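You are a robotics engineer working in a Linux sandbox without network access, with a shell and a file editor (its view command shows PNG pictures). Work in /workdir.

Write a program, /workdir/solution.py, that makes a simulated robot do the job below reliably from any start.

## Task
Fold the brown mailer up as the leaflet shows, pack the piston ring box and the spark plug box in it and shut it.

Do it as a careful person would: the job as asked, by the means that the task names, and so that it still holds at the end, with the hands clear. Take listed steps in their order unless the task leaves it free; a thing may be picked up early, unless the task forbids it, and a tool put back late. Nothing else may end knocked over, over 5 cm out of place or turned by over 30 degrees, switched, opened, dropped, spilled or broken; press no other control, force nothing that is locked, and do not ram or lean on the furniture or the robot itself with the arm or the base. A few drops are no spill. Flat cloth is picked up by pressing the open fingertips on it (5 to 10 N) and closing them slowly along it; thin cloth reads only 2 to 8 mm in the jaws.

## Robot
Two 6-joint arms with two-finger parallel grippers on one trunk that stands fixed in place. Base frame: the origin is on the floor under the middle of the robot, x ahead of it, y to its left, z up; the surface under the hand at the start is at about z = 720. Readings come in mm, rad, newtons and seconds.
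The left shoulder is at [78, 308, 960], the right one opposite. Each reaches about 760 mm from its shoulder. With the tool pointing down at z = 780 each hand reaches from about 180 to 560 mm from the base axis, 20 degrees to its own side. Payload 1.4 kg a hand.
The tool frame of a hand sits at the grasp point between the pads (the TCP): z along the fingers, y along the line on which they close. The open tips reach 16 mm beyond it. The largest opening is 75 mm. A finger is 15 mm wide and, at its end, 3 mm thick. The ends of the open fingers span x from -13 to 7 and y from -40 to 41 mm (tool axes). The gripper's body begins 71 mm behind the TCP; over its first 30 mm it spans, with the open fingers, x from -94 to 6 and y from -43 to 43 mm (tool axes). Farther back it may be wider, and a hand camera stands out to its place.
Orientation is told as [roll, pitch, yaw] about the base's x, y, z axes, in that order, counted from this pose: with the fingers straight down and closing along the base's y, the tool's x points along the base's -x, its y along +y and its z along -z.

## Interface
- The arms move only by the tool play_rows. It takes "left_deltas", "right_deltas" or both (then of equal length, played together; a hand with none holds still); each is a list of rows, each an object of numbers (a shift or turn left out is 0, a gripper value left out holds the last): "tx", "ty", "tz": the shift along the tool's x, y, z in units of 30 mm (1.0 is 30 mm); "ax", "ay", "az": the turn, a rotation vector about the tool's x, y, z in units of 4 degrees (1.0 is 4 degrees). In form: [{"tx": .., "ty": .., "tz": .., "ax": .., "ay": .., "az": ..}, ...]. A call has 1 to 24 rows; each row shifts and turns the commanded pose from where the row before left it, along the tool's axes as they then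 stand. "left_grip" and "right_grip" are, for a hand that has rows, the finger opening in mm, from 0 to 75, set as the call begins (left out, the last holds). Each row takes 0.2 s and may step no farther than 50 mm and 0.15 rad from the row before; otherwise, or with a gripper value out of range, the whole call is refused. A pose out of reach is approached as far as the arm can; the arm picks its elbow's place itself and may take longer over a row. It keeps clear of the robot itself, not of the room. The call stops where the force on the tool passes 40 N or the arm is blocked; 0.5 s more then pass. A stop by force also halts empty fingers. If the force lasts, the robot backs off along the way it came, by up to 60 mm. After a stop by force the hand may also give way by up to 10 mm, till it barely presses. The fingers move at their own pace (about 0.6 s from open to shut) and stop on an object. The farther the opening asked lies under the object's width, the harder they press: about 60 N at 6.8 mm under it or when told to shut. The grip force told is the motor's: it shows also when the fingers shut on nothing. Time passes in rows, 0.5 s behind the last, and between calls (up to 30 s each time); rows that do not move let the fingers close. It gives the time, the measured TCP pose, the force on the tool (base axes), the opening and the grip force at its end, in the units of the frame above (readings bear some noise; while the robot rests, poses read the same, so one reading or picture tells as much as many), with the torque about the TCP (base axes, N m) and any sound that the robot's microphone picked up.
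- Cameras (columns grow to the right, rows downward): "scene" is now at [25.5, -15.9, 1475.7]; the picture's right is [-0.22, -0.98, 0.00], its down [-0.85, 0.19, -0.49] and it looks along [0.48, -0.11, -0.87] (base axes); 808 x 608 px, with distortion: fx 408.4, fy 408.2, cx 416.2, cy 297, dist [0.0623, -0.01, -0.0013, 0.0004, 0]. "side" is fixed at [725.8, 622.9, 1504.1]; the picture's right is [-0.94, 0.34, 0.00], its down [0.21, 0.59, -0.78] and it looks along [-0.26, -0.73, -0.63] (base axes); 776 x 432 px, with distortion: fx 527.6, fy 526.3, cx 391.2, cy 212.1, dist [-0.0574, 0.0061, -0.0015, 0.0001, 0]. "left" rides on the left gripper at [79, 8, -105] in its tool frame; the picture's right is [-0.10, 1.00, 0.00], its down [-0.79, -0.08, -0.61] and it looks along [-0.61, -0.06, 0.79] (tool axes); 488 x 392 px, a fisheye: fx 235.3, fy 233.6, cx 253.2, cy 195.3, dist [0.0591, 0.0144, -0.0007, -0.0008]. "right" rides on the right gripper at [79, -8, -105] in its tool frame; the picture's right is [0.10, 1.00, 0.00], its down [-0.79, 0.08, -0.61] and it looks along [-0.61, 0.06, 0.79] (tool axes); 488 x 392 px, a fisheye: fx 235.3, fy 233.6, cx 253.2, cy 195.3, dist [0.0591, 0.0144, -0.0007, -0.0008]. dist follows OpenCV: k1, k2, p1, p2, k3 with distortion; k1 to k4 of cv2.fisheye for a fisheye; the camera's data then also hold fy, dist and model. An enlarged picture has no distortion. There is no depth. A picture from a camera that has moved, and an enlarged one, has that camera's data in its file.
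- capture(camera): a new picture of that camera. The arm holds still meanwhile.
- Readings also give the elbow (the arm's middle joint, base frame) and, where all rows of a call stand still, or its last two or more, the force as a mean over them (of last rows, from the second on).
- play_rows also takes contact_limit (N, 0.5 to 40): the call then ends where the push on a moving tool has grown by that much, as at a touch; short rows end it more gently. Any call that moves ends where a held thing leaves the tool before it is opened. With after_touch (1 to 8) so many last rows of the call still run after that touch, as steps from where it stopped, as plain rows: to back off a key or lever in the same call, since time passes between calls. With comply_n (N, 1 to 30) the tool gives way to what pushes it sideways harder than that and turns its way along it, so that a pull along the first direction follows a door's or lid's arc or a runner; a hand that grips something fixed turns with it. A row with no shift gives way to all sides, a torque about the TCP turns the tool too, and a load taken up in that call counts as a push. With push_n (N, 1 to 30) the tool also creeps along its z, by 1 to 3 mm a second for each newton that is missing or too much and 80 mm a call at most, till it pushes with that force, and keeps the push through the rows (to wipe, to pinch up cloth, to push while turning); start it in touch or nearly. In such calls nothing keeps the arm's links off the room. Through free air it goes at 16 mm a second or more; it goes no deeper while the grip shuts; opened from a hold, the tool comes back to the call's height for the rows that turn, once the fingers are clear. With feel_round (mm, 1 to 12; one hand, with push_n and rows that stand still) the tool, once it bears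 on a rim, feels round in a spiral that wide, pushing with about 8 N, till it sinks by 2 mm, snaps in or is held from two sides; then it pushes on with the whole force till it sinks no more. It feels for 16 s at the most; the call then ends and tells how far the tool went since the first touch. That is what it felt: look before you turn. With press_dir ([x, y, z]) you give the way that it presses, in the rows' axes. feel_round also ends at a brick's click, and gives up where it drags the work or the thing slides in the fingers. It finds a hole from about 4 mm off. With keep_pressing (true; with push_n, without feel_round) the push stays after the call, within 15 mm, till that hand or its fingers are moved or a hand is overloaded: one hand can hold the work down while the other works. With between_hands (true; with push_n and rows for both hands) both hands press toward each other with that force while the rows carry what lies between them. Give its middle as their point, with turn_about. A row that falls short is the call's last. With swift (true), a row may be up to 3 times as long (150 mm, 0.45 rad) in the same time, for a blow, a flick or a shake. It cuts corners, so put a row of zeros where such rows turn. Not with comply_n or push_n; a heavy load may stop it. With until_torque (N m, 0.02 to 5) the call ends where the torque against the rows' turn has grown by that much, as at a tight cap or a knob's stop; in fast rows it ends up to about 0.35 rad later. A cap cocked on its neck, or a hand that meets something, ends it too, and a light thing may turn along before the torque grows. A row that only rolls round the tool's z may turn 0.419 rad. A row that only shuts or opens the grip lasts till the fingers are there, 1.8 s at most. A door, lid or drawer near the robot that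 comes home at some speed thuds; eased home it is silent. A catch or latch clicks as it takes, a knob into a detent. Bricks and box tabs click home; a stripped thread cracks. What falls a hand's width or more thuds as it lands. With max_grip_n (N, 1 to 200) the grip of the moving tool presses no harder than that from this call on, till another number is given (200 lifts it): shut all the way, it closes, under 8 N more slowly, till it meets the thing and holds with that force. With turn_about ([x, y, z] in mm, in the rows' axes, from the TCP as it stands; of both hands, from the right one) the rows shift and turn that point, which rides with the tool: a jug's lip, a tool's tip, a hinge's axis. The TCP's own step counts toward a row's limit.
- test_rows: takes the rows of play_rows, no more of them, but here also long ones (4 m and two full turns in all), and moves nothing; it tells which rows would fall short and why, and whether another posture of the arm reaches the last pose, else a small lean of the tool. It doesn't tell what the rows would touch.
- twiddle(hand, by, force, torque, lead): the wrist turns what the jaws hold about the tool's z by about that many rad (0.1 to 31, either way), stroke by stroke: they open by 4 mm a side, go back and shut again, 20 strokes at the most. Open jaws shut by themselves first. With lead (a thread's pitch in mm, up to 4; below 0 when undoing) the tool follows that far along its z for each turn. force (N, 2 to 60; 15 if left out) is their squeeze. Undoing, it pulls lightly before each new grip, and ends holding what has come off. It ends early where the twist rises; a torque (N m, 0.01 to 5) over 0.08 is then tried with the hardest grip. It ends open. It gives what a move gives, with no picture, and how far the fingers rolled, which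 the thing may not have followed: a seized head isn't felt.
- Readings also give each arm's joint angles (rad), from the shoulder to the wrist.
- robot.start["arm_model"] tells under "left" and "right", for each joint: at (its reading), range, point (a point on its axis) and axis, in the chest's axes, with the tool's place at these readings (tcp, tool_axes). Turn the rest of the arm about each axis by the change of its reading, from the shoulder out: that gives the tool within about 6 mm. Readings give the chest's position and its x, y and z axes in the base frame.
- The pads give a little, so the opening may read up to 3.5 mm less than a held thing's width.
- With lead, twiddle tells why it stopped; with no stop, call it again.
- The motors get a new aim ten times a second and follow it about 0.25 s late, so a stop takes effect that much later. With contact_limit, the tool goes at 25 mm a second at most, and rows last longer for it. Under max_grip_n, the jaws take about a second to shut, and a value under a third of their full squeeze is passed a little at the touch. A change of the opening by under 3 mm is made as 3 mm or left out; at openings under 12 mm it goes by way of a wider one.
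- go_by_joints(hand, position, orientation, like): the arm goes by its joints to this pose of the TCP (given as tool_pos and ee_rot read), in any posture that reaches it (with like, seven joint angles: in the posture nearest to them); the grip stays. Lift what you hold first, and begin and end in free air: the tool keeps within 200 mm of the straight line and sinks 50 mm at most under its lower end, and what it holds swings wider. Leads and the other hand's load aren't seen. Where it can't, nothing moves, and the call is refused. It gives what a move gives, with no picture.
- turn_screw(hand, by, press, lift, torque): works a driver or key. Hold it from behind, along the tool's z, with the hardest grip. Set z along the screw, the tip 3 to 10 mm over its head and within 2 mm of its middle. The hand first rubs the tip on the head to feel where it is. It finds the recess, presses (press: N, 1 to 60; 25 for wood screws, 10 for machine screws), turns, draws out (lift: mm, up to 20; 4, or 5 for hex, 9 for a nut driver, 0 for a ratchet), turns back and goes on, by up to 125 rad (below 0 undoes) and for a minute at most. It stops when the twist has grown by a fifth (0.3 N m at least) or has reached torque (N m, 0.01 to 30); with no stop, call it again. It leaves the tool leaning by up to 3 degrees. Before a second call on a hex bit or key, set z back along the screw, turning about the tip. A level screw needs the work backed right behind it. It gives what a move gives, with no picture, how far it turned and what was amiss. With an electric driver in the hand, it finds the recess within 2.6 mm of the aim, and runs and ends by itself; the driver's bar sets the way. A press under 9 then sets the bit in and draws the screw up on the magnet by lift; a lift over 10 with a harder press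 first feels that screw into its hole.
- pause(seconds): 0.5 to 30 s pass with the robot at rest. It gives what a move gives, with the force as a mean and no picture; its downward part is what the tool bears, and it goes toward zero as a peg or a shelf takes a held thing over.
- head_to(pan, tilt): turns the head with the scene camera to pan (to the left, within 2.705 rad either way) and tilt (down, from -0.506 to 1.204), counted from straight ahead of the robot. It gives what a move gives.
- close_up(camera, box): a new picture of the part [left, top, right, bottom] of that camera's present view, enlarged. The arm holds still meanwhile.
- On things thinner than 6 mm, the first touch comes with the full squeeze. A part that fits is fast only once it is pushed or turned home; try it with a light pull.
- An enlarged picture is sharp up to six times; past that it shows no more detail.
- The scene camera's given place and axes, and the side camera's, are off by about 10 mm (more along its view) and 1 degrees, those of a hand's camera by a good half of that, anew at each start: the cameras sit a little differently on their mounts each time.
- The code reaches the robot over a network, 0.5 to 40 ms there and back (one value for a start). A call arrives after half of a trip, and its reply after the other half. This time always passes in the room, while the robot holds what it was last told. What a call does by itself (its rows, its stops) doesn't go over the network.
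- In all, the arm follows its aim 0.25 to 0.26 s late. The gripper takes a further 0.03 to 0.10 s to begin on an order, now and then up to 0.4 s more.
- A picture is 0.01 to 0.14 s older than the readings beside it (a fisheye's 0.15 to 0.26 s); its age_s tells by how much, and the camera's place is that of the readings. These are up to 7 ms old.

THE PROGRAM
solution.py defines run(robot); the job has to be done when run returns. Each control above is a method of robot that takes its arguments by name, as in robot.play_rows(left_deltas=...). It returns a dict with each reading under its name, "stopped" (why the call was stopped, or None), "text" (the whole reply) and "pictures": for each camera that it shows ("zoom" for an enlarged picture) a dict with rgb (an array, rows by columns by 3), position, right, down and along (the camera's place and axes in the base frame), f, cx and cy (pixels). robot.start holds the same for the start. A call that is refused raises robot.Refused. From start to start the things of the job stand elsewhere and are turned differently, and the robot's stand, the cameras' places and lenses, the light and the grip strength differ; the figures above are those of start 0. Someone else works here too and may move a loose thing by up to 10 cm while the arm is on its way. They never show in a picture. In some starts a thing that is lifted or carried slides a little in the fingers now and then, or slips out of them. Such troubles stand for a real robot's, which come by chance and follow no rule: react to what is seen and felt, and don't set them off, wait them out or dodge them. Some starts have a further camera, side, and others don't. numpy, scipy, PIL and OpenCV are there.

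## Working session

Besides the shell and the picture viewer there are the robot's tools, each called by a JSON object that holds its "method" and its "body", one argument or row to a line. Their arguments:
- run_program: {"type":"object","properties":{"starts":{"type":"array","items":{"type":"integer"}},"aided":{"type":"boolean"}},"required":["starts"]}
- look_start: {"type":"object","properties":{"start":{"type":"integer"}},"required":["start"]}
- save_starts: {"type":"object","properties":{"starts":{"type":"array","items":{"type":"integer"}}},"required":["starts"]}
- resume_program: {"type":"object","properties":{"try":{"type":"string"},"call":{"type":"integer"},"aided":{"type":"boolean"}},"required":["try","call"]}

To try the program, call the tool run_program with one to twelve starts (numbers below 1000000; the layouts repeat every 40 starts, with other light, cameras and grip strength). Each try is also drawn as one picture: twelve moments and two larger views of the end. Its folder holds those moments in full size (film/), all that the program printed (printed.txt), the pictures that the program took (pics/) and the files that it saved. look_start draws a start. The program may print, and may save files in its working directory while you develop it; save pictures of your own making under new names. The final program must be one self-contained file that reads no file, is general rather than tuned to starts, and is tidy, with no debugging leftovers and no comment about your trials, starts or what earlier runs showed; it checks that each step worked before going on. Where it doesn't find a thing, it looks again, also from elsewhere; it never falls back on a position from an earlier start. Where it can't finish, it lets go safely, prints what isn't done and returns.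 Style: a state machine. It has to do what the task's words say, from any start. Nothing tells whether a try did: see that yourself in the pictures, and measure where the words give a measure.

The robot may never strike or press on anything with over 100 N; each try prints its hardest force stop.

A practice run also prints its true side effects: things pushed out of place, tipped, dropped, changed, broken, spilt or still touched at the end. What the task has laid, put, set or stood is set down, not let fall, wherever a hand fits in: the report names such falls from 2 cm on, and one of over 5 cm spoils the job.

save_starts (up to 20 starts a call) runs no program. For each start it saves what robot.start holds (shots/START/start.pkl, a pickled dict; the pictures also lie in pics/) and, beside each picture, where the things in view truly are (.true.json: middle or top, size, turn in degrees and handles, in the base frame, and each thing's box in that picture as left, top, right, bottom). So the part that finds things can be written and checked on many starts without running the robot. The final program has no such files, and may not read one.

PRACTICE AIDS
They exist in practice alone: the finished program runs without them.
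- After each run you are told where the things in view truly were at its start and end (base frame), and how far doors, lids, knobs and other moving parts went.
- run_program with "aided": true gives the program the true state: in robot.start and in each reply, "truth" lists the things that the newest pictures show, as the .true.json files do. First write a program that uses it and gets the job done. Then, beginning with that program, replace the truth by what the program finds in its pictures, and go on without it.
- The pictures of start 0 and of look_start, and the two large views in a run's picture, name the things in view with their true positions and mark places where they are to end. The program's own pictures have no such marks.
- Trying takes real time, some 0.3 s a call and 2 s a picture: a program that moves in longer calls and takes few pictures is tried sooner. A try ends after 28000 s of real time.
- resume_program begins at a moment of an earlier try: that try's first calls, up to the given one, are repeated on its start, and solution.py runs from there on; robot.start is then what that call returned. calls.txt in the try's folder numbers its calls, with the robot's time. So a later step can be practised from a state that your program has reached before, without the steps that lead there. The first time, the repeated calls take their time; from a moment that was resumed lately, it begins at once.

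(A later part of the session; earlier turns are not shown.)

```bash
cd /workdir; cat src/p1_arm.py src/p2_mailer.py
```

```text
"""Folds the brown mailer, packs the two small boxes in it and shuts it.

Lengths are in mm and forces in N. The mailer's own frame has its origin under the middle of its
floor, X to its right, Y toward its lid and Z up; hinge angles are in degrees, 0 when flat.
"""
import re
import time
from collections import Counter
from contextlib import suppress
from dataclasses import dataclass, field, replace
from itertools import islice, product, takewhile

import cv2
import numpy as np
from scipy.spatial.transform import Rotation

# ------------------------------------------------------------------ geometry

X, Y, Z = np.eye(3)
BENCH = 720.0


def vec(*values):
    return np.array(values, float)


def unit(vector):
    return vector / (np.linalg.norm(vector, axis=-1, keepdims=True) + 1e-12)


def turn(vector):
    """The rotation matrix of a rotation vector."""
    return cv2.Rodrigues(np.asarray(vector, float))[0]


def turn_vector(axes):
    return Rotation.from_matrix(axes).as_rotvec()


def about(axis, degrees):
    return turn(axis * np.radians(degrees))


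def heading(degrees):
    return vec(np.cos(np.radians(degrees)), np.sin(np.radians(degrees)), 0)


def bearing(vector):
    return np.degrees(np.arctan2(vector[1], vector[0]))


def wrapped(degrees, period=360):
    return (degrees + period / 2) % period - period / 2


def steps(first, last, step):
    return np.linspace(first, last, int(np.ceil(abs(last - first) / step)) + 1)


def lean(toward, tilt, camera):
    """Tool axes: fingers down, the camera on the bearing `camera`, then the tips tilted to `toward`."""
    return about(heading(toward - 90), tilt) @ about(Z, camera) @ np.diag([1.0, -1, -1])


# ------------------------------------------------------------------ arms

SIDES = {"left": 1, "right": -1}
LOW = vec(-2.583, -1.536, 0.26, -1.536, 0.035, -2.059)
HIGH = vec(3.019, 2.059, 3.054, 1.536, 3.107, 2.059)
UPPER_ARM, FOREARM, FOREARM_KINK = 264.0, np.hypot(245, 60), np.arctan2(60, 245)
FLANGE_TO_TCP = vec(166.3, 0, -44)
FLANGE_TO_TOOL = np.array([[0, 0, 1.0], [0, 1, 0], [-1, 0, 0]])
POINTING_DOWN = np.diag([-1.0, 1, -1])
GAINS = vec(80, 80, 80, 10, 10, 10)                          # N m / rad
FLEX = np.radians([0.11, 0.06, 0.11, 0.4, 0.5, 0.5])         # rad / N m, behind the encoders
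SAG = np.radians([0, 0.11, 0.33, 0.55, 0.5, 0.5])            # the same under the arm's own weight
BACKLASH = np.radians([0.2, 0.22, 0.23, 0.22, 0.12, 0.6])
PLAY = BACKLASH + np.radians([0.2, 0.6, 0.35, 0.35, 0.3, 0.25])   # backlash and friction together
TIP = vec(0, 0, 15.5)


def arm_base(name):
    return vec(60, 300 * SIDES[name], 960)


def links(name, q):
    """The TCP, the tool's axes, and a point and the axis of each joint."""
    mirror = -SIDES[name]
    base = arm_base(name)
    swivel = turn(Z * mirror * q[0])
    shoulder = base + swivel @ vec(20, 0, 0)
    elbow = shoulder + swivel @ turn(Y * q[1]) @ vec(0, 0, UPPER_ARM)
    fore = swivel @ turn(Y * (q[1] + q[2] - np.pi / 2))
    knuckle = elbow + fore @ vec(245, 0, 60)
    pitched = fore @ turn(Y * q[3])
    wrist = knuckle + pitched @ vec(74, 0, 0)
    yawed = pitched @ turn(Z * -mirror * (q[4] - np.pi / 2))
    flange = yawed @ turn(X * mirror * q[5])
    across = swivel[:, 1]
    return (wrist + flange @ FLANGE_TO_TCP, flange @ FLANGE_TO_TOOL,
            np.array([base, shoulder, elbow, knuckle, wrist, wrist]),
            np.array([Z * mirror, across, across, across, -mirror * pitched[:, 2], mirror * yawed[:, 0]]))


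def solve(name, tcp, axes):
    """The joint angles for a tool pose, and how far inside the arm's limits they are (rad)."""
    mirror = -SIDES[name]
    flange = axes @ FLANGE_TO_TOOL.T
    wrist = tcp - flange @ FLANGE_TO_TCP - arm_base(name)
    azimuth = np.arctan2(wrist[1], wrist[0])
    swivel = turn(Z * azimuth)
    along = swivel.T @ flange[:, 0]
    sideways, pitch = np.arcsin(np.clip(along[1], -1, 1)), np.arctan2(-along[2], along[0])
    pitched = swivel @ turn(Y * pitch)
    knuckle = swivel.T @ (wrist - 74 * pitched[:, 0]) - vec(20, 0, 0)
    span = np.hypot(knuckle[0], knuckle[2])
    bend = np.arccos(np.clip((span ** 2 - UPPER_ARM ** 2 - FOREARM ** 2) / (2 * UPPER_ARM * FOREARM), -1, 1))
    shoulder = (np.arctan2(knuckle[0], knuckle[2])
                - np.arctan2(FOREARM * np.sin(bend), UPPER_ARM + FOREARM * np.cos(bend)))
    elbow = bend + FOREARM_KINK
    roll = (pitched @ turn(Z * sideways)).T @ flange
    q = vec(mirror * azimuth, shoulder, elbow, pitch - (shoulder + elbow - np.pi / 2),
            np.pi / 2 - mirror * sideways, mirror * np.arctan2(roll[2, 1], roll[1, 1]))
    return q, min((q - LOW).min(), (HIGH - q).min(), (UPPER_ARM + FOREARM - 4 - span) / 150)


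def tool_pose(reply, name):
    axes = Rotation.from_euler("xyz", reply[name + "_ee_rot"]).as_matrix() @ POINTING_DOWN
    return np.array(reply[name + "_tool_pos"], float), axes


@dataclass
class Spot:
    """Where the point `tip` of a tool is to be, how the tool is turned, and the force it exerts there."""
    point: np.ndarray
    axes: np.ndarray
    force: np.ndarray = field(default_factory=lambda: np.zeros(3))
    tip: np.ndarray = field(default_factory=lambda: TIP)

    @property
    def tcp(self):
        return self.point - self.axes @ self.tip

    def shifted(self, by):
        return replace(self, point=self.point + by, force=np.zeros(3))

    def turned(self, pivot, rotation):
        return replace(self, point=pivot + rotation @ (self.point - pivot), axes=rotation @ self.axes)


class Setback(Exception):
    """A step did not go as planned; it can be tried again."""


class Arm:
    """Turns true poses of the fingers into commands for soft joints with friction and wrong zeros."""

    def __init__(self, name, reply):
        self.name = name
        self.offset = np.zeros(6)
        self.read(reply)
        self.lose_track()
        self.start_over()

    def lose_track(self):
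        """After a stop the commanded pose is known only roughly, till the arm next goes to an absolute one."""
        self.sent, self.adrift = self.reading, True

    def read(self, reply):
        self.reading = tool_pose(reply, self.name)
        self.motors = solve(self.name, *self.reading)[0]
        self.gap = reply[self.name + "_finger_gap"]

    def start_over(self):
        """Drops what was planned, to go on from where the arm stands."""
        self.lead, self.slack, self.load = np.zeros((3, 6))
        self.wanted = self.joints()
        self.goal = self.spot()

    def bending(self, q, load):
        """What the true joint angles have beyond the motors' readings."""
        tcp, axes, points, directions = links(self.name, q)
        middles = np.vstack([(points[1:4] + points[2:5]) / 2, points[4], tcp + axes @ vec(-38, 0, -110)])
        weights = 9.81e-3 * vec(1.3, 1.0, 0.45, 0.4, 0.75)
        levers = np.cross(directions[:, None], middles[None] - points[:, None])[..., 2]
        gravity = -(np.triu(levers, -1) * weights).sum(1)
        return self.offset + SAG * gravity - FLEX * load - self.slack

    def joints(self):
        return self.motors + self.bending(self.motors, self.load)

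    def spot(self, tip=TIP):
        tcp, axes = links(self.name, self.joints())[:2]
        return Spot(tcp + axes @ tip, axes, tip=tip)

    def joints_for(self, spot):
        return solve(self.name, spot.tcp, spot.axes)[0]

    def margin(self, spot):
        """How far inside their limits the motors are at a spot."""
        q, margin = solve(self.name, spot.tcp, spot.axes)
        q = q - self.offset
        return min(margin, (q - LOW).min(), (HIGH - q).min())

    def command(self):
        q = self.wanted - self.bending(self.wanted, self.load) + self.lead - self.slack + self.load / GAINS
        return links(self.name, np.clip(q, LOW + 0.02, HIGH - 0.02))[:2]

    def step_to(self, spot):
        q, margin = solve(self.name, spot.tcp, spot.axes)
        if margin < -0.1 or spot.point[2] < BENCH - 12:
            raise Setback(f"the {self.name} hand cannot reach {spot.point.round()}")
        points, directions = links(self.name, q)[2:]
        self.lead = np.clip(self.lead + 8 * (q - self.wanted), -PLAY, PLAY)
        self.slack = self.lead * BACKLASH / PLAY
        self.load = np.cross(directions, (spot.point - points) / 1000) @ spot.force
        self.wanted, self.goal = q, spot
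        return self.command()

    def follow(self, spots, pace):
        """Commands for straight lines through the spots, `pace` mm a row."""
        commands = []
        for spot in spots:
            old = self.goal
            start = old.tcp + old.axes @ spot.tip
            twist = turn_vector(old.axes.T @ spot.axes)
            rows = int(np.ceil(max(1, np.linalg.norm(spot.point - start) / pace, np.linalg.norm(twist) / 0.12,
                                   np.linalg.norm(spot.force - old.force) / (1 + pace / 5))))
            for share in np.arange(1, rows + 1) / rows:
                commands.append(self.step_to(Spot(
                    start + (spot.point - start) * share, old.axes @ turn(twist * share),
                    old.force + (spot.force - old.force) * share, spot.tip)))
        return commands

    def swing(self, path):
        """Commands for a path of joint angles through free air."""
        poses = [links(self.name, q)[:2] for q in path]
        return [self.step_to(Spot(tcp + axes @ TIP, axes)) for tcp, axes in poses]

    def miss(self):
        return self.goal.point - self.spot(self.goal.tip).point

    def nudge(self):
        """A command that makes up for what the joints still lack of the last spot."""
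        lack = self.wanted - self.joints()
        way = np.sign(lack)
        lead = way * np.maximum(0.8 * PLAY, way * (self.lead + lack - self.slack) + BACKLASH)
        self.lead = np.where(abs(lack) > np.radians(0.12), np.clip(lead, -4 * PLAY, 4 * PLAY), self.lead)
        return [self.command()]

    def cut_up(self, commands):
        """The commands, with more between them wherever a row would be too long."""
        poses = [self.sent]
        for tcp, axes in commands:
            (start, old), twist = poses[-1], turn_vector(poses[-1][1].T @ axes)
            pieces = int(max(np.linalg.norm(tcp - start) / 48, np.linalg.norm(twist) / 0.145)) + 1
            poses += [(start + (tcp - start) * share, old @ turn(twist * share)) for share in np.arange(1, pieces + 1) / pieces]
        return poses[1:]

    def rows(self, commands):
        """The rows of play_rows for the commands."""
        moves = [np.r_[(tcp - start) @ old / 30, np.degrees(turn_vector(old.T @ axes)) / 4]
                 for (start, old), (tcp, axes) in zip([self.sent, *commands], commands)]
        return [dict(zip(("tx", "ty", "tz", "ax", "ay", "az"), move.tolist())) for move in moves]


def arm_balls(name, q, gap):
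    """Balls (x, y, z, radius) that fill the hand and the forearm, the fingers' first."""
    tcp, axes, points, directions = links(name, q)
    hand = [(x, side * (gap / 2 + max(0, (10 - z) * 0.16)), z, radius) for side in (1, -1) for x, z, radius in
            ((0, 10, 5), (-3, -2, 8), (-14, -14, 9), (-2, -18, 8), (-8, -36, 14), (-32, -36, 14),
             (-8, -58, 16), (-40, -58, 16), (-76, -60, 16))]
    hand += [(x, y, -82, 19) for x in (-10, -44, -78) for y in (-28, 0, 28)]
    hand += [(-44, 0, z, 31) for z in (-110, -135, -160, -185)]
    hand += [(x, SIDES[name] * x / 10, -120, 8) for x in (5, 25, 45, 62)] + [(80, 8 * SIDES[name], -118, 18)]
    hand = np.array(hand, float)
    hand[:, :3] = hand[:, :3] @ axes.T + tcp
    forearm = [(*(points[3] + (points[2] - points[3]) * share + 15 * Z), 42) for share in np.linspace(0.15, 1, 7)]
    motor = directions[4] * SIDES[name]
    wrist = [(*(points[4] + 72 * motor), 31), (*(points[4] + 68 * motor + 0.28 * (points[3] - points[4])), 31),
             (*(points[4] + 10 * motor), 32), (*(0.8 * points[3] + 0.2 * points[4] + 7 * motor), 46)]
    return np.vstack([hand, wrist, forearm])


def finger_ridges():
    """Points along the four edges of the shut fingers."""
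    heights = np.arange(15.5, -54, -1.5)
    back = np.interp(-heights, [-15.5, 30, 53], [-6, -45, -92])
    half = np.interp(-heights, [-15.5, 12, 53], [2.3, 7, 24])
    return np.vstack([np.c_[x, side * half, heights] for x in (back, np.full_like(back, 6)) for side in (1, -1)])


FINGER_RIDGES = finger_ridges()


def standing(point, axes):
    """A hand whose fingertips stand on a level surface at a point."""
    return Spot(point, axes, tip=TIP - np.clip(8 * axes[2], -1, 1) * (6, 2.3, 0))


def gap_to_trunk(balls):
    outside = np.maximum(abs(balls[:, :3] - vec(20, 0, 840)) - vec(108, 400, 22), 0)
    return (np.linalg.norm(outside, axis=1) - balls[:, 3]).min() - 40


def gap_between(balls, others):
    distances = np.linalg.norm(balls[:, None, :3] - others[None, :, :3], axis=2)
    return (distances - balls[:, None, 3] - others[None, :, 3]).min()


# ------------------------------------------------------------------ the mailer

CARD = 2.8
HALF_WIDTH, HALF_DEPTH, HEIGHT = 85.7, 50.5, 58.8
EAR_HINGE, EAR_LENGTH = 82.4, 46.0
LEFT, RIGHT = -1, 1


@dataclass
class Panel:
    """A piece of the flat blank with the hinge that joins it to its parent."""
    parent: str
    pivot: np.ndarray
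    axis: np.ndarray
    outline: np.ndarray


def sided(side, name):
    return ("right " if side == RIGHT else "left ") + name


def make_panels():
    def symmetric(half):
        return np.array(half + [(-x, y) for x, y in half[::-1]])

    ear = np.array([(82.4, 53.8), (124.5, 53.8), (128.4, 57.7), (128.4, 91.3), (104, 106.2), (82.4, 107.4)])
    wing = np.array([(74.4, 112.1), (85, 114.2), (95, 119.3), (105, 128), (115, 140), (124.2, 153.8),
                     (124.2, 183.6), (74.4, 201)])
    outer = np.array([(85.7, -50.5), (90, -52), (144.7, -52), (144.7, 52), (90, 52), (85.7, 50.5)])
    top = np.array([(144.7, -47.8), (151.6, -47.8), (151.6, 47.8), (144.7, 47.8)])
    inner = np.array([(151.6, -47.8), (207.8, -44.8), (207.8, 44.8), (151.6, 47.8)])
    panels = {
        "floor": Panel(None, 0 * X, X, symmetric([(85.7, -50.5), (85.7, 50.5)])),
        "front wall": Panel("floor", -50.5 * Y, -X, symmetric(
            [(3.3, -99), (8.5, -102.8), (11, -109.4), (82.4, -109.4), (82.4, -50.5)])),
        "back wall": Panel("floor", 50.5 * Y, X, symmetric([(82.4, 50.5), (82.4, 109.3)])),
        "lid": Panel("back wall", 109.3 * Y, X, symmetric([(74.4, 109.3), (74.4, 207)])),
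        "tuck flap": Panel("lid", 207 * Y, X, symmetric(
            [(69.9, 207), (69.9, 238.6), (68.1, 247.1), (63.4, 254.1), (56.3, 258.9), (48, 260.6)]))}
    for side in (LEFT, RIGHT):
        for name, parent, hinge, outline in (
                ("front ear", "front wall", 82.4, ear * (1, -1)), ("back ear", "back wall", 82.4, ear),
                ("outer wall", "floor", 85.7, outer), ("wall top", sided(side, "outer wall"), 144.7, top),
                ("inner wall", sided(side, "wall top"), 151.6, inner), ("lid wing", "lid", 74.4, wing)):
            panels[sided(side, name)] = Panel(parent, side * hinge * X, -side * Y, outline * (side, 1))
    return panels


PANELS = make_panels()
NAMES = list(PANELS)
FLOOR_CORNERS = np.c_[PANELS["floor"].outline, np.zeros(4)]


RASTER_ORIGIN = vec(215, 115)
SLOTS = [np.array([(80.7, -11), (76.3, -11), (76.3, 11), (80.7, 11)]) * (side, 1) for side in (LEFT, RIGHT)]


def blank_raster():
    """The flat blank at half a millimetre a cell: which panel lies there."""
    raster = np.full((770, 860), -1, np.int16)
    for index, outline in [*enumerate(panel.outline for panel in PANELS.values()), *((-1, slot) for slot in SLOTS)]:
        cv2.fillPoly(raster, [((outline + RASTER_ORIGIN) * 16).astype(np.int32)], index, shift=3)
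    return raster


BLANK = blank_raster()


def panel_at(points):
    columns, rows = np.moveaxis((points[..., :2] + RASTER_ORIGIN) * 2 + 0.5, -1, 0)
    return BLANK[np.clip(rows, 0, BLANK.shape[0] - 1).astype(int), np.clip(columns, 0, BLANK.shape[1] - 1).astype(int)]


def inside(outline, points):
    a, b = outline, np.roll(outline, -1, 0)
    x, y = points[:, :1], points[:, 1:2]
    crossing = a[:, 0] + (y - a[:, 1]) * (b[:, 0] - a[:, 0]) / (b[:, 1] - a[:, 1] + 1e-12)
    return (((a[:, 1] > y) != (b[:, 1] > y)) & (x < crossing)).sum(1) % 2 == 1


def distance_to(outline, points):
    """Distance in the plane from points to a polygon, 0 inside it."""
    edges = np.roll(outline, -1, 0) - outline
    offsets = points[:, None, :2] - outline
    shares = np.clip((offsets * edges).sum(2) / (edges ** 2).sum(1), 0, 1)
    return np.linalg.norm(offsets - shares[..., None] * edges, axis=2).min(1) * ~inside(outline, points)


def panel_frames(angles):
    """For each panel the rotation and shift from the flat blank's mid-plane to the mailer's frame."""
    frames = {"floor": (np.eye(3), Z * CARD / 2)}
    for name, panel in PANELS.items():
        if panel.parent:
            fold = about(panel.axis, angles.get(name, 0))
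            axes, shift = frames[panel.parent]
            frames[name] = axes @ fold, axes @ (panel.pivot - fold @ panel.pivot) + shift
    return frames


def on_panel(name, angles, x, y, z=0):
    """Where a point of the flat blank gets to, and its panel's axes."""
    axes, shift = panel_frames(angles)[name]
    return axes @ vec(x, y, z) + shift, axes


def against(angles, point, axes, force=0.0, off=0.0, face=1):
    """Shut fingers that push on the card's outer face (-1: inner), their tip at a point of the blank and never lower."""
    place, panel = on_panel(NAMES[panel_at(vec(*point))], angles, *point)
    in_plane = [index for index, (other, _) in enumerate(panel_frames(angles).values()) if other[:, 2] @ panel[:, 2] > 0.95]
    panel = panel * (1, 1, face)
    normal = panel[:, 2]
    back = unit(-normal + Z * max(0, normal[2]))
    ridges, way = (FINGER_RIDGES - TIP) @ axes.T @ panel + CARD / 2 * Z, back @ panel
    depths = -ridges[:, 2] / way[2]
    on_card = np.isin(panel_at((ridges + depths[:, None] * way)[:, :2] + point), in_plane)
    push = normal - 0.5 * min(0, axes[:, 2] @ normal) * axes[:, 2]
    return Spot(place + (depths[on_card].max(initial=CARD / 2) + off) * back, axes, force * push / (push @ normal))


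@dataclass
class Mailer:
    centre: np.ndarray
    yaw: float
    angles: dict = field(default_factory=lambda: dict.fromkeys(NAMES[1:], 0.0))

    @property
    def axes(self):
        return about(Z, self.yaw)

    def to_base(self, points):
        return points @ self.axes.T + self.centre

    def from_base(self, points):
        return (points - self.centre) @ self.axes

    def placed(self, spot):
        axes = self.axes
        return Spot(self.to_base(spot.point), axes @ spot.axes, axes @ spot.force, spot.tip)

    def front_balls(self):
        """Balls that fill the upright front wall."""
        points = self.to_base(np.array(list(product(steps(-80, 80, 8), [-HALF_DEPTH], steps(20, HEIGHT, 8)))))
        return np.c_[points, np.full(len(points), 7)]

    def room_before(self, parcel):
        """How far behind the inside of the front wall a packed box begins."""
        return HALF_DEPTH - CARD / 2 + self.from_base(parcel.centre)[1] - parcel.size[0] / 2

    def contains(self, point):
        """Whether a point lies between the four walls, once these stand."""
        standing = min(self.angles[sided(side, "outer wall")] for side in (LEFT, RIGHT)) > 75
        return bool(standing and (abs(self.from_base(point)[:2]) < (HALF_WIDTH - 12, HALF_DEPTH - 8)).all())

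    def gaps_to(self, balls):
        """For each panel how far it is from the nearest of the balls."""
        points, gaps = self.from_base(balls[:, :3]), {}
        for name, (axes, shift) in panel_frames(self.angles).items():
            flat = (points - shift) @ axes
            gaps[name] = (np.hypot(distance_to(PANELS[name].outline, flat), flat[:, 2]) - balls[:, 3]).min() - CARD / 2
        return gaps


@dataclass
class Parcel:
    """One of the two boxes to be packed; its yaw is the bearing of its length."""
    name: str
    size: np.ndarray
    green: bool
    berth: float            # where along X it is to lie in the mailer
    centre: np.ndarray = None
    yaw: float = 0.0
    held: tuple = None      # while it is carried: the arm, where that took it, and the fingers' gap
    packed: bool = False

    def lying_at(self, x, y):
        return replace(self, centre=vec(x, y, BENCH + self.size[2] / 2))

    def extent(self, direction):
        """How long the box is along a direction."""
        return abs(direction @ about(Z, self.yaw)) @ self.size

    def ball(self):
        """One ball that holds the box however it is turned."""
        return vec(*self.centre[:2], BENCH, np.linalg.norm(self.size[:2]) / 2)[None]

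    def balls(self):
        spans = (self.size - self.size[2]) / 2
        grid = np.array(list(product(*(steps(-span, span, 14) for span in spans))))
        return np.c_[grid @ about(Z, self.yaw).T + self.centre, np.full(len(grid), 0.75 * self.size[2])]

    def gap_to(self, balls):
        if self.centre is None:
            return np.inf
        outside = np.maximum(abs((balls[:, :3] - self.centre) @ about(Z, self.yaw)) - self.size / 2, 0)
        return (np.linalg.norm(outside, axis=1) - balls[:, 3]).min()
```

```bash
cd /workdir; cat src/p3_sight.py
```

```text
# ------------------------------------------------------------------ pictures

@dataclass
class Camera:
    """A pinhole (enlarged pictures) or a fisheye (the hands' own pictures)."""
    picture: dict
    position: np.ndarray
    axes: np.ndarray

    @classmethod
    def of(cls, picture):
        return cls(picture, vec(*picture["position"]), np.transpose([picture[key] for key in ("right", "down", "along")]))

    def carried(self, shift, turned):
        return Camera(self.picture, turned @ self.position + shift, turned @ self.axes)

    def seen_from(self, origin, axes):
        return self.carried(-axes.T @ origin, axes.T)

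    def adjusted(self, change):
        return Camera(self.picture, self.position + change[:3], about(change[3:], 1) @ self.axes)

    def project(self, points):
        lens, local = self.picture, (points - self.position) @ self.axes
        if lens.get("model") == "fisheye":
            radius = np.linalg.norm(local[..., :2], axis=-1) + 1e-9
            angle = np.arctan2(radius, local[..., 2])
            scale = angle * np.polyval([*lens["dist"][::-1], 1], angle ** 2) / radius
        else:
            scale = 1 / np.maximum(local[..., 2], 1)
        return local[..., :2] * scale[..., None] * (lens["f"], lens.get("fy", lens["f"])) + (lens["cx"], lens["cy"])

    def sees(self, points):
        pixels, size = self.project(points), vec(*self.picture["rgb"].shape[1::-1])
        return (abs(pixels - size / 2) < size / 2 - 5).all(-1) & (unit(points - self.position) @ self.axes[:, 2] > 0.42)

    def across(self, points, tangents, outward):
        """For points of edges: their pixels, the edges' normals there, and how a shift moves them along those."""
        pixels = self.project(points)
        slopes = np.stack([self.project(points + 0.1 * axis) - pixels for axis in (X, Y, Z)], -1) * 10
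        normals = unit(np.einsum("nij,nj->ni", slopes, tangents)[:, ::-1] * (1, -1))
        gains = np.einsum("ni,nij->nj", normals, slopes)
        signs = np.sign((gains * outward).sum(1))[:, None]
        return pixels, normals * signs, gains * signs


def sample(image, pixels):
    if not pixels.size:
        return np.zeros(pixels.shape[:-1] + image.shape[2:], np.float32)
    return cv2.remap(image, pixels.astype(np.float32), None, cv2.INTER_LINEAR, borderMode=cv2.BORDER_REPLICATE)


def profiles(image, pixels, normals, offsets):
    return sample(image, pixels[:, None] + normals[:, None] * offsets[:, None])


def smooth(picture):
    return cv2.GaussianBlur(picture["rgb"].astype(np.float32), (0, 0), 0.7)


def colour_cast(picture):
    """What grey looks like to a camera; most of the room is grey."""
    pixels = smooth(picture)[::4, ::4].reshape(-1, 3)
    pixels = pixels[pixels.min(1) > np.percentile(pixels.min(1), 55)]
    return np.median(pixels / pixels.mean(1, keepdims=True), axis=0).astype(np.float32)


def best_offsets(strengths, slopes, offsets, spreads):
    """Along each normal the likeliest edge: where its slope is steepest, and its strength."""
    rows, last = np.arange(len(strengths)), len(offsets) - 2
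    best = np.clip((strengths * np.exp(-0.5 * (offsets / spreads[:, None]) ** 2)).argmax(1), 1, last)
    found = strengths[rows, best]
    for _ in range(4):
        best = np.clip(best + np.argmax([slopes[rows, best + step] for step in (-1, 0, 1)], axis=0) - 1, 1, last)
    before, peak, after = (slopes[rows, best + step] for step in (-1, 0, 1))
    misses = offsets[best] + 0.25 * np.clip((before - after) / np.minimum(before - 2 * peak + after, -1e-6), -2, 2)
    return misses, np.maximum(found, strengths[rows, best])


def robust_step(jacobian, misses, weights, scales, prior, away):
    """The change that best explains the misses, given a prior `away` from here; and its information matrix."""
    change = np.zeros(len(away))
    for grace in (3, 1.7, 1, 1):
        trust = weights / scales ** 2 / (1 + ((misses - jacobian @ change) / (grace * scales)) ** 2) ** 2
        information = jacobian.T @ (jacobian * trust[:, None]) + prior
        change = np.linalg.solve(information, jacobian.T @ (trust * misses) + prior @ away)
    return change, information


def finger_outline():
    """Points and tangents of the open fingers' outline as their own camera sees it, and its outward side."""
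    outline = np.array([(6, 22.6, -48), (6, 15.1, -30), (6, 7.55, -12), (6, 4.66, 4), (6, 2.57, 15.5), (6, 0, 15.5),
                        (-5.5, 0, 15.5), (-19, 0, 0), (-28.8, 0, -15), (-38.8, 0, -30), (-45.8, 0, -40)]) + 38.2 * Y
    points = np.vstack([start + (end - start) * (np.arange(count)[:, None] + 0.5) / count
                        for start, end, count in zip(outline, outline[1:], (6, 6, 6, 5, 2, 3, 6, 6, 6, 3))])
    tangents = np.repeat(unit(np.diff(outline, axis=0)), (6, 6, 6, 5, 2, 3, 6, 6, 6, 3), axis=0)
    return np.vstack([points, points * (1, -1, 1)]), np.vstack([tangents, tangents * (-1, 1, -1)])


def fit_mount(camera):
    """Corrects a hand camera's place in its tool's frame by the dark outline of the open fingers."""
    points, tangents = finger_outline()
    grey, change = smooth(camera.picture).mean(2), np.zeros(6)
    for spread in (16, 12, 7, 4, 3, 3):
        now = camera.adjusted(change)
        pixels, normals, gains = now.across(points, tangents, np.cross(points - now.position, tangents))
        offsets = np.arange(-spread, spread + 0.1, 0.5)
        rises = profiles(grey, pixels, normals, offsets + 1) - profiles(grey, pixels, normals, offsets - 1)
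        misses, rises = best_offsets(rises, rises, offsets, np.full(len(points), spread))
        jacobian = -np.c_[gains, np.radians(np.cross(points - now.position, gains))]
        prior = np.diag(np.repeat([4.0, 0.45], 3) ** -2)
        change += robust_step(jacobian, misses, (rises > 10) / 3, max(0.7, spread / 4), prior, -change)[0]
    return camera.adjusted(change), np.mean((abs(misses) < 0.7) & (rises > 10))


# ------------------------------------------------------------------ seeing the mailer

def blank_edges():
    """Points along the cuts and folds: their panel, their place and outward normal, and the panel beyond a fold."""
    found = []
    loops = [(index, panel.outline, 1) for index, panel in enumerate(PANELS.values())] + [(0, slot, -1) for slot in SLOTS]
    for index, outline, facing in loops:
        ends = np.roll(outline, -1, 0)
        winding = facing * np.sign((outline * ends[:, ::-1] * (1, -1)).sum())
        for start, end in zip(outline, ends):
            count = max(1, int(np.linalg.norm(end - start) / 4.5))
            normal = winding * unit(end - start)[::-1] * (1, -1)
            for point in start + (end - start) * (np.arange(count)[:, None] + 0.5) / count:
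                beyond = panel_at(point + normal)
                if beyond < 0 and not ("inner" in NAMES[index] and abs(point[1]) < 12):
                    found += [(index, *point, face * CARD / 2, *normal, 0, -1) for face in (1, -1)]
                elif beyond >= 0 and PANELS[NAMES[beyond]].parent == NAMES[index]:
                    found.append((index, *point, 0, *normal, 0, beyond))
    found = np.array(found)
    return found[:, 0].astype(int), found[:, 1:4], found[:, 4:7], found[:, 7].astype(int)


EDGE_PANELS, EDGE_POINTS, EDGE_NORMALS, EDGE_BEYOND = blank_edges()


def lineage(name):
    return [name, *lineage(PANELS[name].parent)] if name else []


CARRIES = np.array([[hinge in lineage(name) for hinge in NAMES[1:]] for name in NAMES])

# The unknowns: the head camera's error, the mailer's place and hinges, and the arms' lasting and passing errors.
HEAD, PLACE, HINGES = slice(0, 6), slice(6, 9), slice(9, 25)
ZEROS = {"left": slice(25, 31), "right": slice(31, 37)}
SLACK = {"left": slice(37, 43), "right": slice(43, 49)}
SLACK_SPREAD = vec(0.25, 0.3, 0.35, 0.45, 0.45, 0.55)
USUAL_ZEROS, ZERO_SPREAD = vec(0, -1, -1, -1.5, 0, 0), vec(1.2, 1.2, 1.5, 2.5, 2.5, 2.5)


def hinge_index(name):
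    return HINGES.start + NAMES.index(name) - 1


def mailer_of(state):
    x, y, yaw = state[PLACE]
    return Mailer(vec(x, y, BENCH), yaw, dict(zip(NAMES[1:], state[HINGES])))


def arm_error(state, name):
    return np.radians(state[ZEROS[name]] + state[SLACK[name]])


class Shape:
    """The mailer's panels in the base frame."""

    def __init__(self, mailer):
        frames = panel_frames(mailer.angles).values()
        self.axes = mailer.axes @ np.array([axes for axes, _ in frames])
        self.origins = mailer.to_base(np.array([shift for _, shift in frames]))

    def hits(self, eye, points):
        """For each panel and point, how far beyond the point the ray from the eye meets the panel."""
        start = np.einsum("ki,kij->kj", eye - self.origins, self.axes)[:, None]
        rays = unit(points - eye) @ self.axes
        lengths = -start[..., 2] / (rays[..., 2] + 1e-9)
        met = panel_at(start[..., :2] + lengths[..., None] * rays[..., :2]) == np.arange(len(NAMES))[:, None]
        return np.where(met & (lengths > 0), lengths - np.linalg.norm(points - eye, axis=1), np.inf)


def screened(eye, points, balls):
    """Which points are hidden by a ball."""
    rays, centres = unit(points - eye), balls[:, :3] - eye
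    along = np.clip(rays @ centres.T, 0, np.linalg.norm(points - eye, axis=1)[:, None])
    return ((centres ** 2).sum(1) - 2 * along * (rays @ centres.T) + along ** 2 < balls[:, 3] ** 2).any(1)


@dataclass
class Edges:
    """Points where a picture should show an edge of the card."""
    panels: np.ndarray
    points: np.ndarray
    pixels: np.ndarray
    normals: np.ndarray
    gains: np.ndarray
    free: np.ndarray        # no card lies behind the edge
    dark: np.ndarray        # beyond the edge comes a gap or the dark flutes of a cut
    weights: np.ndarray


class View:
    """One picture, from the head (without `arm`) or from a hand, and what the robot hides in it."""

    def __init__(self, camera, cast, balls, arm=None):
        self.given, self.balls, self.arm = camera, balls, arm
        self.joints = arm and arm.joints() - arm.offset
        self.colours = smooth(camera.picture) / cast
        self.tones = np.dstack([np.maximum(self.colours[..., 0] - self.colours[..., 2], 0), self.colours[..., 0]])

    def camera(self, state):
        if not self.arm:
            return self.given.adjusted(state[HEAD])
        return self.given.carried(*links(self.arm.name, self.joints + arm_error(state, self.arm.name))[:2])

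    def edges(self, state, among=slice(None)):
        camera, shape = self.camera(state), Shape(mailer_of(state))
        panels, flat, beyond = EDGE_PANELS[among], EDGE_POINTS[among], EDGE_BEYOND[among]
        axes = shape.axes[panels]
        points = np.einsum("nij,nj->ni", axes, flat) + shape.origins[panels]
        normals, onward = (np.einsum("nij,nj->ni", shape.axes[owners], EDGE_NORMALS[among]) for owners in (panels, beyond))
        faces, tangents = axes[..., 2] * np.sign(flat[:, 2:]), np.cross(normals, axes[..., 2])
        to_eye = unit(camera.position - points)
        sideways = unit(np.cross(tangents, to_eye))

        def dot(first, second):
            return (first * second).sum(1)

        fold, face_seen, cut_seen = beyond >= 0, dot(faces, to_eye) > 0, dot(normals, to_eye) > 0
        outward = sideways * np.sign(dot(sideways, np.where((face_seen | fold)[:, None], normals, -faces)))[:, None]
        points = points + outward * fold[:, None] * CARD / 2
        band = abs(dot(faces, outward)) * CARD * cut_seen
        keep = np.flatnonzero(np.where(fold, dot(onward, outward) < -0.05, face_seen | cut_seen) & camera.sees(points)
                              & (abs(dot(tangents, to_eye)) < 0.97))
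        own = np.arange(len(NAMES))[:, None]
        own = (own == panels[keep]) | (own == beyond[keep])
        inner = shape.hits(camera.position, (points - 2.5 * outward)[keep])
        outer = shape.hits(camera.position, (points + 2.0 * outward)[keep])
        near, far = (np.isinf(shape.hits(camera.position, (points + (by + band)[:, None] * outward)[keep]).min(0)) for by in (1, 6))
        pixels, normals, gains = camera.across(points[keep], tangents[keep], outward[keep])
        scale = np.linalg.norm(gains, axis=1)
        free, dark = near & far, near | ((band[keep] * scale > 1.2) & (abs(EDGE_NORMALS[among][keep, 1]) > 0.6))
        good = (np.isfinite(inner.min(0)) & (np.where(own, np.inf, np.minimum(inner, outer)).min(0) > -2)
                & (dark | (face_seen | fold)[keep]) & ~screened(camera.position, points[keep], self.balls))
        weights = np.clip(scale * np.sqrt(1 - dot(tangents, to_eye)[keep] ** 2), 0, 1) * (0.3 + 0.4 * dark + 0.3 * free)
        pixels = pixels + 0.6 * normals * free[:, None]
        return Edges(*(values[good] for values in (panels[keep], points[keep], pixels, normals, gains, free, dark, weights)))

    def strengths(self, edges, reach):
        """How much the picture looks like each edge at offsets along its normal; about 1 where it does."""
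        offsets = np.arange(-np.ceil(reach) - 3, np.ceil(reach) + 3.1, 0.5)
        along = edges.normals[:, ::-1] * (1.5, -1.5)
        both = sum(profiles(self.tones, edges.pixels + by * along, edges.normals, offsets) for by in (-1, 0, 1)) / 3
        free = edges.free[:, None]
        tone = np.where(free, both[..., 0], both[..., 1])
        level, drops = np.maximum(tone[:, :-12], tone[:, 2:-10]) + 8, tone[:, 4:-8] - tone[:, 8:-4]
        drops = np.where(edges.dark[:, None], np.maximum(drops, 0), abs(drops))
        bare = np.clip(1.8 - 3 * tone[:, 12:] / level, 0, 1)
        on_card = np.clip(8 * both[:, :-12, 0] / (both[:, :-12, 1] + 10) - 0.7, 0, 1)
        return drops / level * np.where(free, 2.2 * bare, 3.5) * on_card, drops, offsets[6:-6]

    def agreement(self, edges, reach=1):
        return np.minimum(self.strengths(edges, reach)[0].max(1), 1)

    def score(self, state, among=slice(None), reach=1):
        edges = self.edges(state, among)
        return edges.weights @ (self.agreement(edges, reach) - 0.4)

    def jacobian(self, state, edges):
        """How far each unknown moves each edge along its normal in the picture."""
        def turning(axes, pivots):
            return np.radians(np.einsum("nki,ki->nk", np.cross(edges.points[:, None] - pivots, edges.gains[:, None]), axes))

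        mailer, jacobian = mailer_of(state), np.zeros((len(edges.points), len(state)))
        shape, hinges = Shape(mailer), list(PANELS.values())[1:]
        axes, pivots = (np.einsum("kij,kj->ki", shape.axes[1:], [getattr(hinge, key) for hinge in hinges]) for key in ("axis", "pivot"))
        jacobian[:, HINGES] = turning(axes, pivots + shape.origins[1:]) * CARRIES[edges.panels]
        jacobian[:, PLACE] = np.c_[edges.gains[:, :2], turning(Z[None], mailer.centre[None])]
        if self.arm:
            name = self.arm.name
            pivots, axes = links(name, self.joints + arm_error(state, name))[2:]
            jacobian[:, ZEROS[name]] = jacobian[:, SLACK[name]] = -turning(axes, pivots)
        else:
            jacobian[:, HEAD] = -np.c_[edges.gains, turning(np.eye(3), np.tile(self.camera(state).position, (3, 1)))]
        return jacobian


class Belief:
    """A Kalman filter over the unknowns, corrected by the mailer's edges in pictures."""

    def __init__(self):
        self.state = np.r_[np.zeros(HINGES.stop), USUAL_ZEROS, USUAL_ZEROS, np.zeros(12)]
        spreads = np.r_[np.repeat([7, 0.7, 10], 3), np.full(16, 0.5), ZERO_SPREAD, ZERO_SPREAD, SLACK_SPREAD, SLACK_SPREAD]
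        self.covariance = np.diag(spreads ** 2)

    def spread(self, index):
        return np.sqrt(self.covariance.diagonal()[index])

    def expect(self, index, value, spread):
        """Forgets what was known of some unknowns."""
        self.state[index] = value
        self.covariance[index] = self.covariance[:, index] = 0
        self.loosen(index, spread)

    def loosen(self, index, spread):
        index = np.arange(len(self.state))[index]
        self.covariance[index, index] += np.square(spread)

    def refine(self, view, state, doubts):
        """Draws the model's edges to the picture's, searching as far as the shares `doubts` of the prior allow."""
        prior = np.linalg.inv(self.covariance)
        for doubt in doubts:
            edges = view.edges(state)
            jacobian = view.jacobian(state, edges)
            spreads = np.clip(doubt * np.sqrt(((jacobian @ self.covariance) * jacobian).sum(1)), 1.5, 20)
            misses, strengths = best_offsets(*view.strengths(edges, 2 * spreads.max(initial=1)), spreads)
            weights = edges.weights * np.clip(2 * strengths - 0.5, 0, 1) * (abs(misses) < 2.5 * spreads) / 6
            change, information = robust_step(jacobian, misses, weights, spreads / 2, prior, self.state - state)
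            state = state + change
        return state, information

    def scan(self, view, state):
        """Tries each doubtful hinge through its range, from the floor outward."""
        state = state.copy()
        for column, name in enumerate(NAMES[1:]):
            index, among = hinge_index(name), CARRIES[EDGE_PANELS, column] | (EDGE_BEYOND == column + 1)
            spread = self.spread(index)
            if spread < 3:
                continue
            lever = np.hypot(*np.ptp(EDGE_POINTS[among, :2] * abs(np.cross(PANELS[name].axis, Z))[:2], axis=0))
            angles = self.state[index] + steps(-3 * spread, 3 * spread, 150 / lever)
            merits = []
            for state[index] in angles:
                merits.append(view.score(state, among, 2) / 2 - 0.5 * ((state[index] - self.state[index]) / spread) ** 2)
            state[index] = angles[np.argmax(merits)]
        return state

    def fit(self, view, state=None):
        """The best explanation of a picture, its information matrix, and the share of the edges that agree."""
        def merit(found):
            away = found[0] - self.state
            return view.score(found[0]) / 2 - 0.5 * away @ np.linalg.solve(self.covariance, away)

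        best = self.refine(view, self.state if state is None else state, (1.5, 1, 0.6, 0.3, 0.1, 0, 0))
        for _ in range(2):
            scanned = self.scan(view, best[0])
            if abs(scanned - best[0]).max() < 3:
                break
            best = max(best, self.refine(view, scanned, (0.2, 0.1, 0, 0)), key=merit)
        edges = view.edges(best[0])
        return *best, edges.weights @ (view.agreement(edges) > 0.5) / (edges.weights.sum() + 10)

    def guesses(self, view):
        """Where to begin a fit that may be far off: the belief, and those of many states round it that look best."""
        states = np.random.default_rng(0).multivariate_normal(self.state, 2 * self.covariance, 400)
        return [self.state, *sorted(states, key=lambda state: -view.score(state, reach=12))[:3]]

    def accept(self, state, information):
        self.state, self.covariance = state, np.linalg.inv(information)

    def search(self, view):
        """Looks for the mailer, folded as believed, all over the bench; the best places first."""
        camera, cell = view.camera(self.state), 4
        grid = bench_grid(cell)
        red, green, blue = np.moveaxis(sample(view.colours, camera.project(grid)), -1, 0)
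        brown = (red - blue) / (red + green + blue + 25)
        known = camera.sees(grid) & ~screened(camera.position, grid.reshape(-1, 3), view.balls).reshape(brown.shape)
        card = (np.clip((brown - 0.075) * 30, -1, 1) * known).astype(np.float32)
        patch = np.stack(np.meshgrid(*[np.arange(-300, 301, cell)] * 2, 0), -1)[:, :, 0]
        believed, found = mailer_of(self.state), []
        for yaw in range(-180, 180, 5):
            shape = Shape(replace(believed, yaw=yaw))
            inner = np.isfinite(shape.hits(camera.position, (patch + believed.centre).reshape(-1, 3)).min(0))
            inner = inner.reshape(patch.shape[:2]).astype(np.float32)
            matches = cv2.filter2D(card, -1, 2 * inner - cv2.dilate(inner, np.ones((11, 11))), borderType=cv2.BORDER_CONSTANT)
            found.append((matches.max(), *grid.reshape(-1, 3)[matches.argmax(), :2], yaw))
        return [vec(*place[1:]) for place in sorted(found, reverse=True)[:3]]


# ------------------------------------------------------------------ seeing the boxes and the bench

def cuboid_edges():
    """For the twelve edges of a unit cube: five points on each, and the normals of the two faces that meet there."""
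    normals = np.array([(first * np.eye(3)[axis - 1], second * np.eye(3)[axis - 2], np.eye(3)[axis])
                        for axis, first, second in product(range(3), (1, -1), (1, -1))])
    points = (normals[:, None, 0] + normals[:, None, 1]) / 2 + normals[:, None, 2] * np.linspace(-0.4, 0.4, 5)[:, None]
    return points, normals[:, :2]


CUBE_POINTS, CUBE_FACES = cuboid_edges()
BLEED = 0.8         # pixels by which a box's colour spreads beyond its outline


def tint(colours, parcel):
    """How surely colours are a box's own, from 0 to 1."""
    red, green, blue = np.moveaxis(colours / (colours.sum(-1, keepdims=True) + 25), -1, 0)
    return np.clip((green - red - 0.03) * 20 if parcel.green else (np.minimum(red, green) - blue - 0.13) * 15, 0, 1)


def parcel_scores(view, camera, parcel, places, width):
    """How well a box's outline fits the picture at each place (x, y, z, yaw), looking `width` pixels to both sides."""
    centres, axes = places[:, :3], Rotation.from_euler("z", places[:, 3:], True).as_matrix()
    points = np.einsum("hij,epj->hepi", axes, CUBE_POINTS * parcel.size) + centres[:, None, None]
    faces = (np.einsum("hij,efj,hei->hef", axes, CUBE_FACES, camera.position - points[:, :, 2]) > 0).sum(2)[..., None]
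    pixels = camera.project(points)
    normals = unit(pixels[:, :, 3:4] - pixels[:, :, 1:2])[..., ::-1] * (1, -1)
    normals = normals * np.sign(((pixels - camera.project(centres)[:, None, None]) * normals).sum(-1, keepdims=True))
    inner, outer = (sample(view.colours, (pixels + by * normals).reshape(len(places), -1, 2)).reshape(*pixels.shape[:3], 3)
                    for by in (BLEED - width, BLEED + width))
    contrast = np.tanh(np.linalg.norm(inner - outer, axis=-1) / (0.4 * np.maximum(inner, outer).sum(-1) + 20) * 2)
    seen = ~screened(camera.position, points[:, :, 2].reshape(-1, 3), view.balls).reshape(faces.shape) & camera.sees(points)
    lengths = np.linalg.norm(pixels[:, :, 4] - pixels[:, :, 0], axis=-1)[..., None] * (faces > 0)
    fits = np.where(faces == 1, contrast + tint(inner, parcel) - 1.5 * tint(outer, parcel), 0.6 * contrast)
    return (fits * seen * lengths).sum((1, 2)) / (5 * lengths.sum((1, 2)))


def fit_parcel(view, camera, parcel, reach, twist=90):
    """The box at the best place within `reach` and `twist` of where it is believed to be, and how well it fits there.

    A hand's camera is near enough to tell by the box's size how high it lies, too.
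    """
    place, ray = vec(*parcel.centre, parcel.yaw), parcel.centre - camera.position
    scale, moves = camera.picture["f"] / np.linalg.norm(ray), np.eye(4)
    moves[2, :3] = ray / ray[2] * bool(view.arm)
    for span, step, rise, swing, notch in ((reach, 4, 6, twist, 10), (4, 1.5, 6, 10, 3.5), (1.5, 0.5, 2, 3, 1)):
        shifts, rises = steps(-span, span, step), steps(-rise, rise, 1.5 * step) if view.arm else [0]
        places = place + np.array(list(product(shifts, shifts, rises, steps(-swing, swing, notch)))) @ moves
        scores = parcel_scores(view, camera, parcel, places, max(1.3, 0.8 * step * scale))
        place = places[scores.argmax()]
    return replace(parcel, centre=place[:3], yaw=place[3]), scores.max()


def bench_grid(cell, height=0.0):
    return np.stack(np.meshgrid(np.arange(-150, 1050, cell), np.arange(-800, 600, cell), BENCH + height), -1)[:, :, 0]


def search_parcel(view, camera, parcel):
    """The best fit of a box among the patches of its colour on the bench."""
    grid = bench_grid(2, parcel.size[2] / 2)
    own = (tint(sample(view.colours, camera.project(grid)), parcel) > 0.5) & camera.sees(grid) & (grid[..., 0] < 900)
    count, _, sizes, middles = cv2.connectedComponentsWithStats(cv2.dilate(own.astype(np.uint8), np.ones((5, 5))))
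    patches = sorted(range(1, count), key=lambda patch: -sizes[patch, cv2.CC_STAT_AREA])[:4]
    fits = [fit_parcel(view, camera, replace(parcel, centre=grid[int(middles[patch, 1]), int(middles[patch, 0])]), 28)
            for patch in patches if sizes[patch, cv2.CC_STAT_AREA] > 60]
    return max(fits, key=lambda fit: fit[1], default=(parcel, 0))


def find_bench_edge(view, camera, on_bench):
    """The bench's front edge as (inward normal, offset): the innermost long line before the things on the bench."""
    light, lines = np.log(view.colours.sum(2) + 20), []
    for angle in np.arange(-65, 20, 0.5):
        normal, along = heading(angle), heading(angle + 90)
        nearest = (on_bench @ normal).min()
        offsets = np.arange(nearest - 300, nearest - 10, 2.0)
        points = offsets[:, None, None] * normal + (on_bench[0] @ along + np.arange(-700, 700, 12))[:, None] * along + BENCH * Z
        seen = camera.sees(points) & (points[..., 0] > 225)
        profile = sample(light, camera.project(points))
        rises = np.clip((profile[4:] - profile[:-4]) / 0.15, -1, 1) * seen[2:-2]
        scores = rises.sum(1) / (seen[2:-2].sum(1) + 15)
        lines.append((scores.max(), normal, offsets[2:-2][np.flatnonzero(scores >= scores.max() - 0.3 * abs(scores.max()))[-1]] - 2))
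    return max(lines, key=lambda line: line[0])
```

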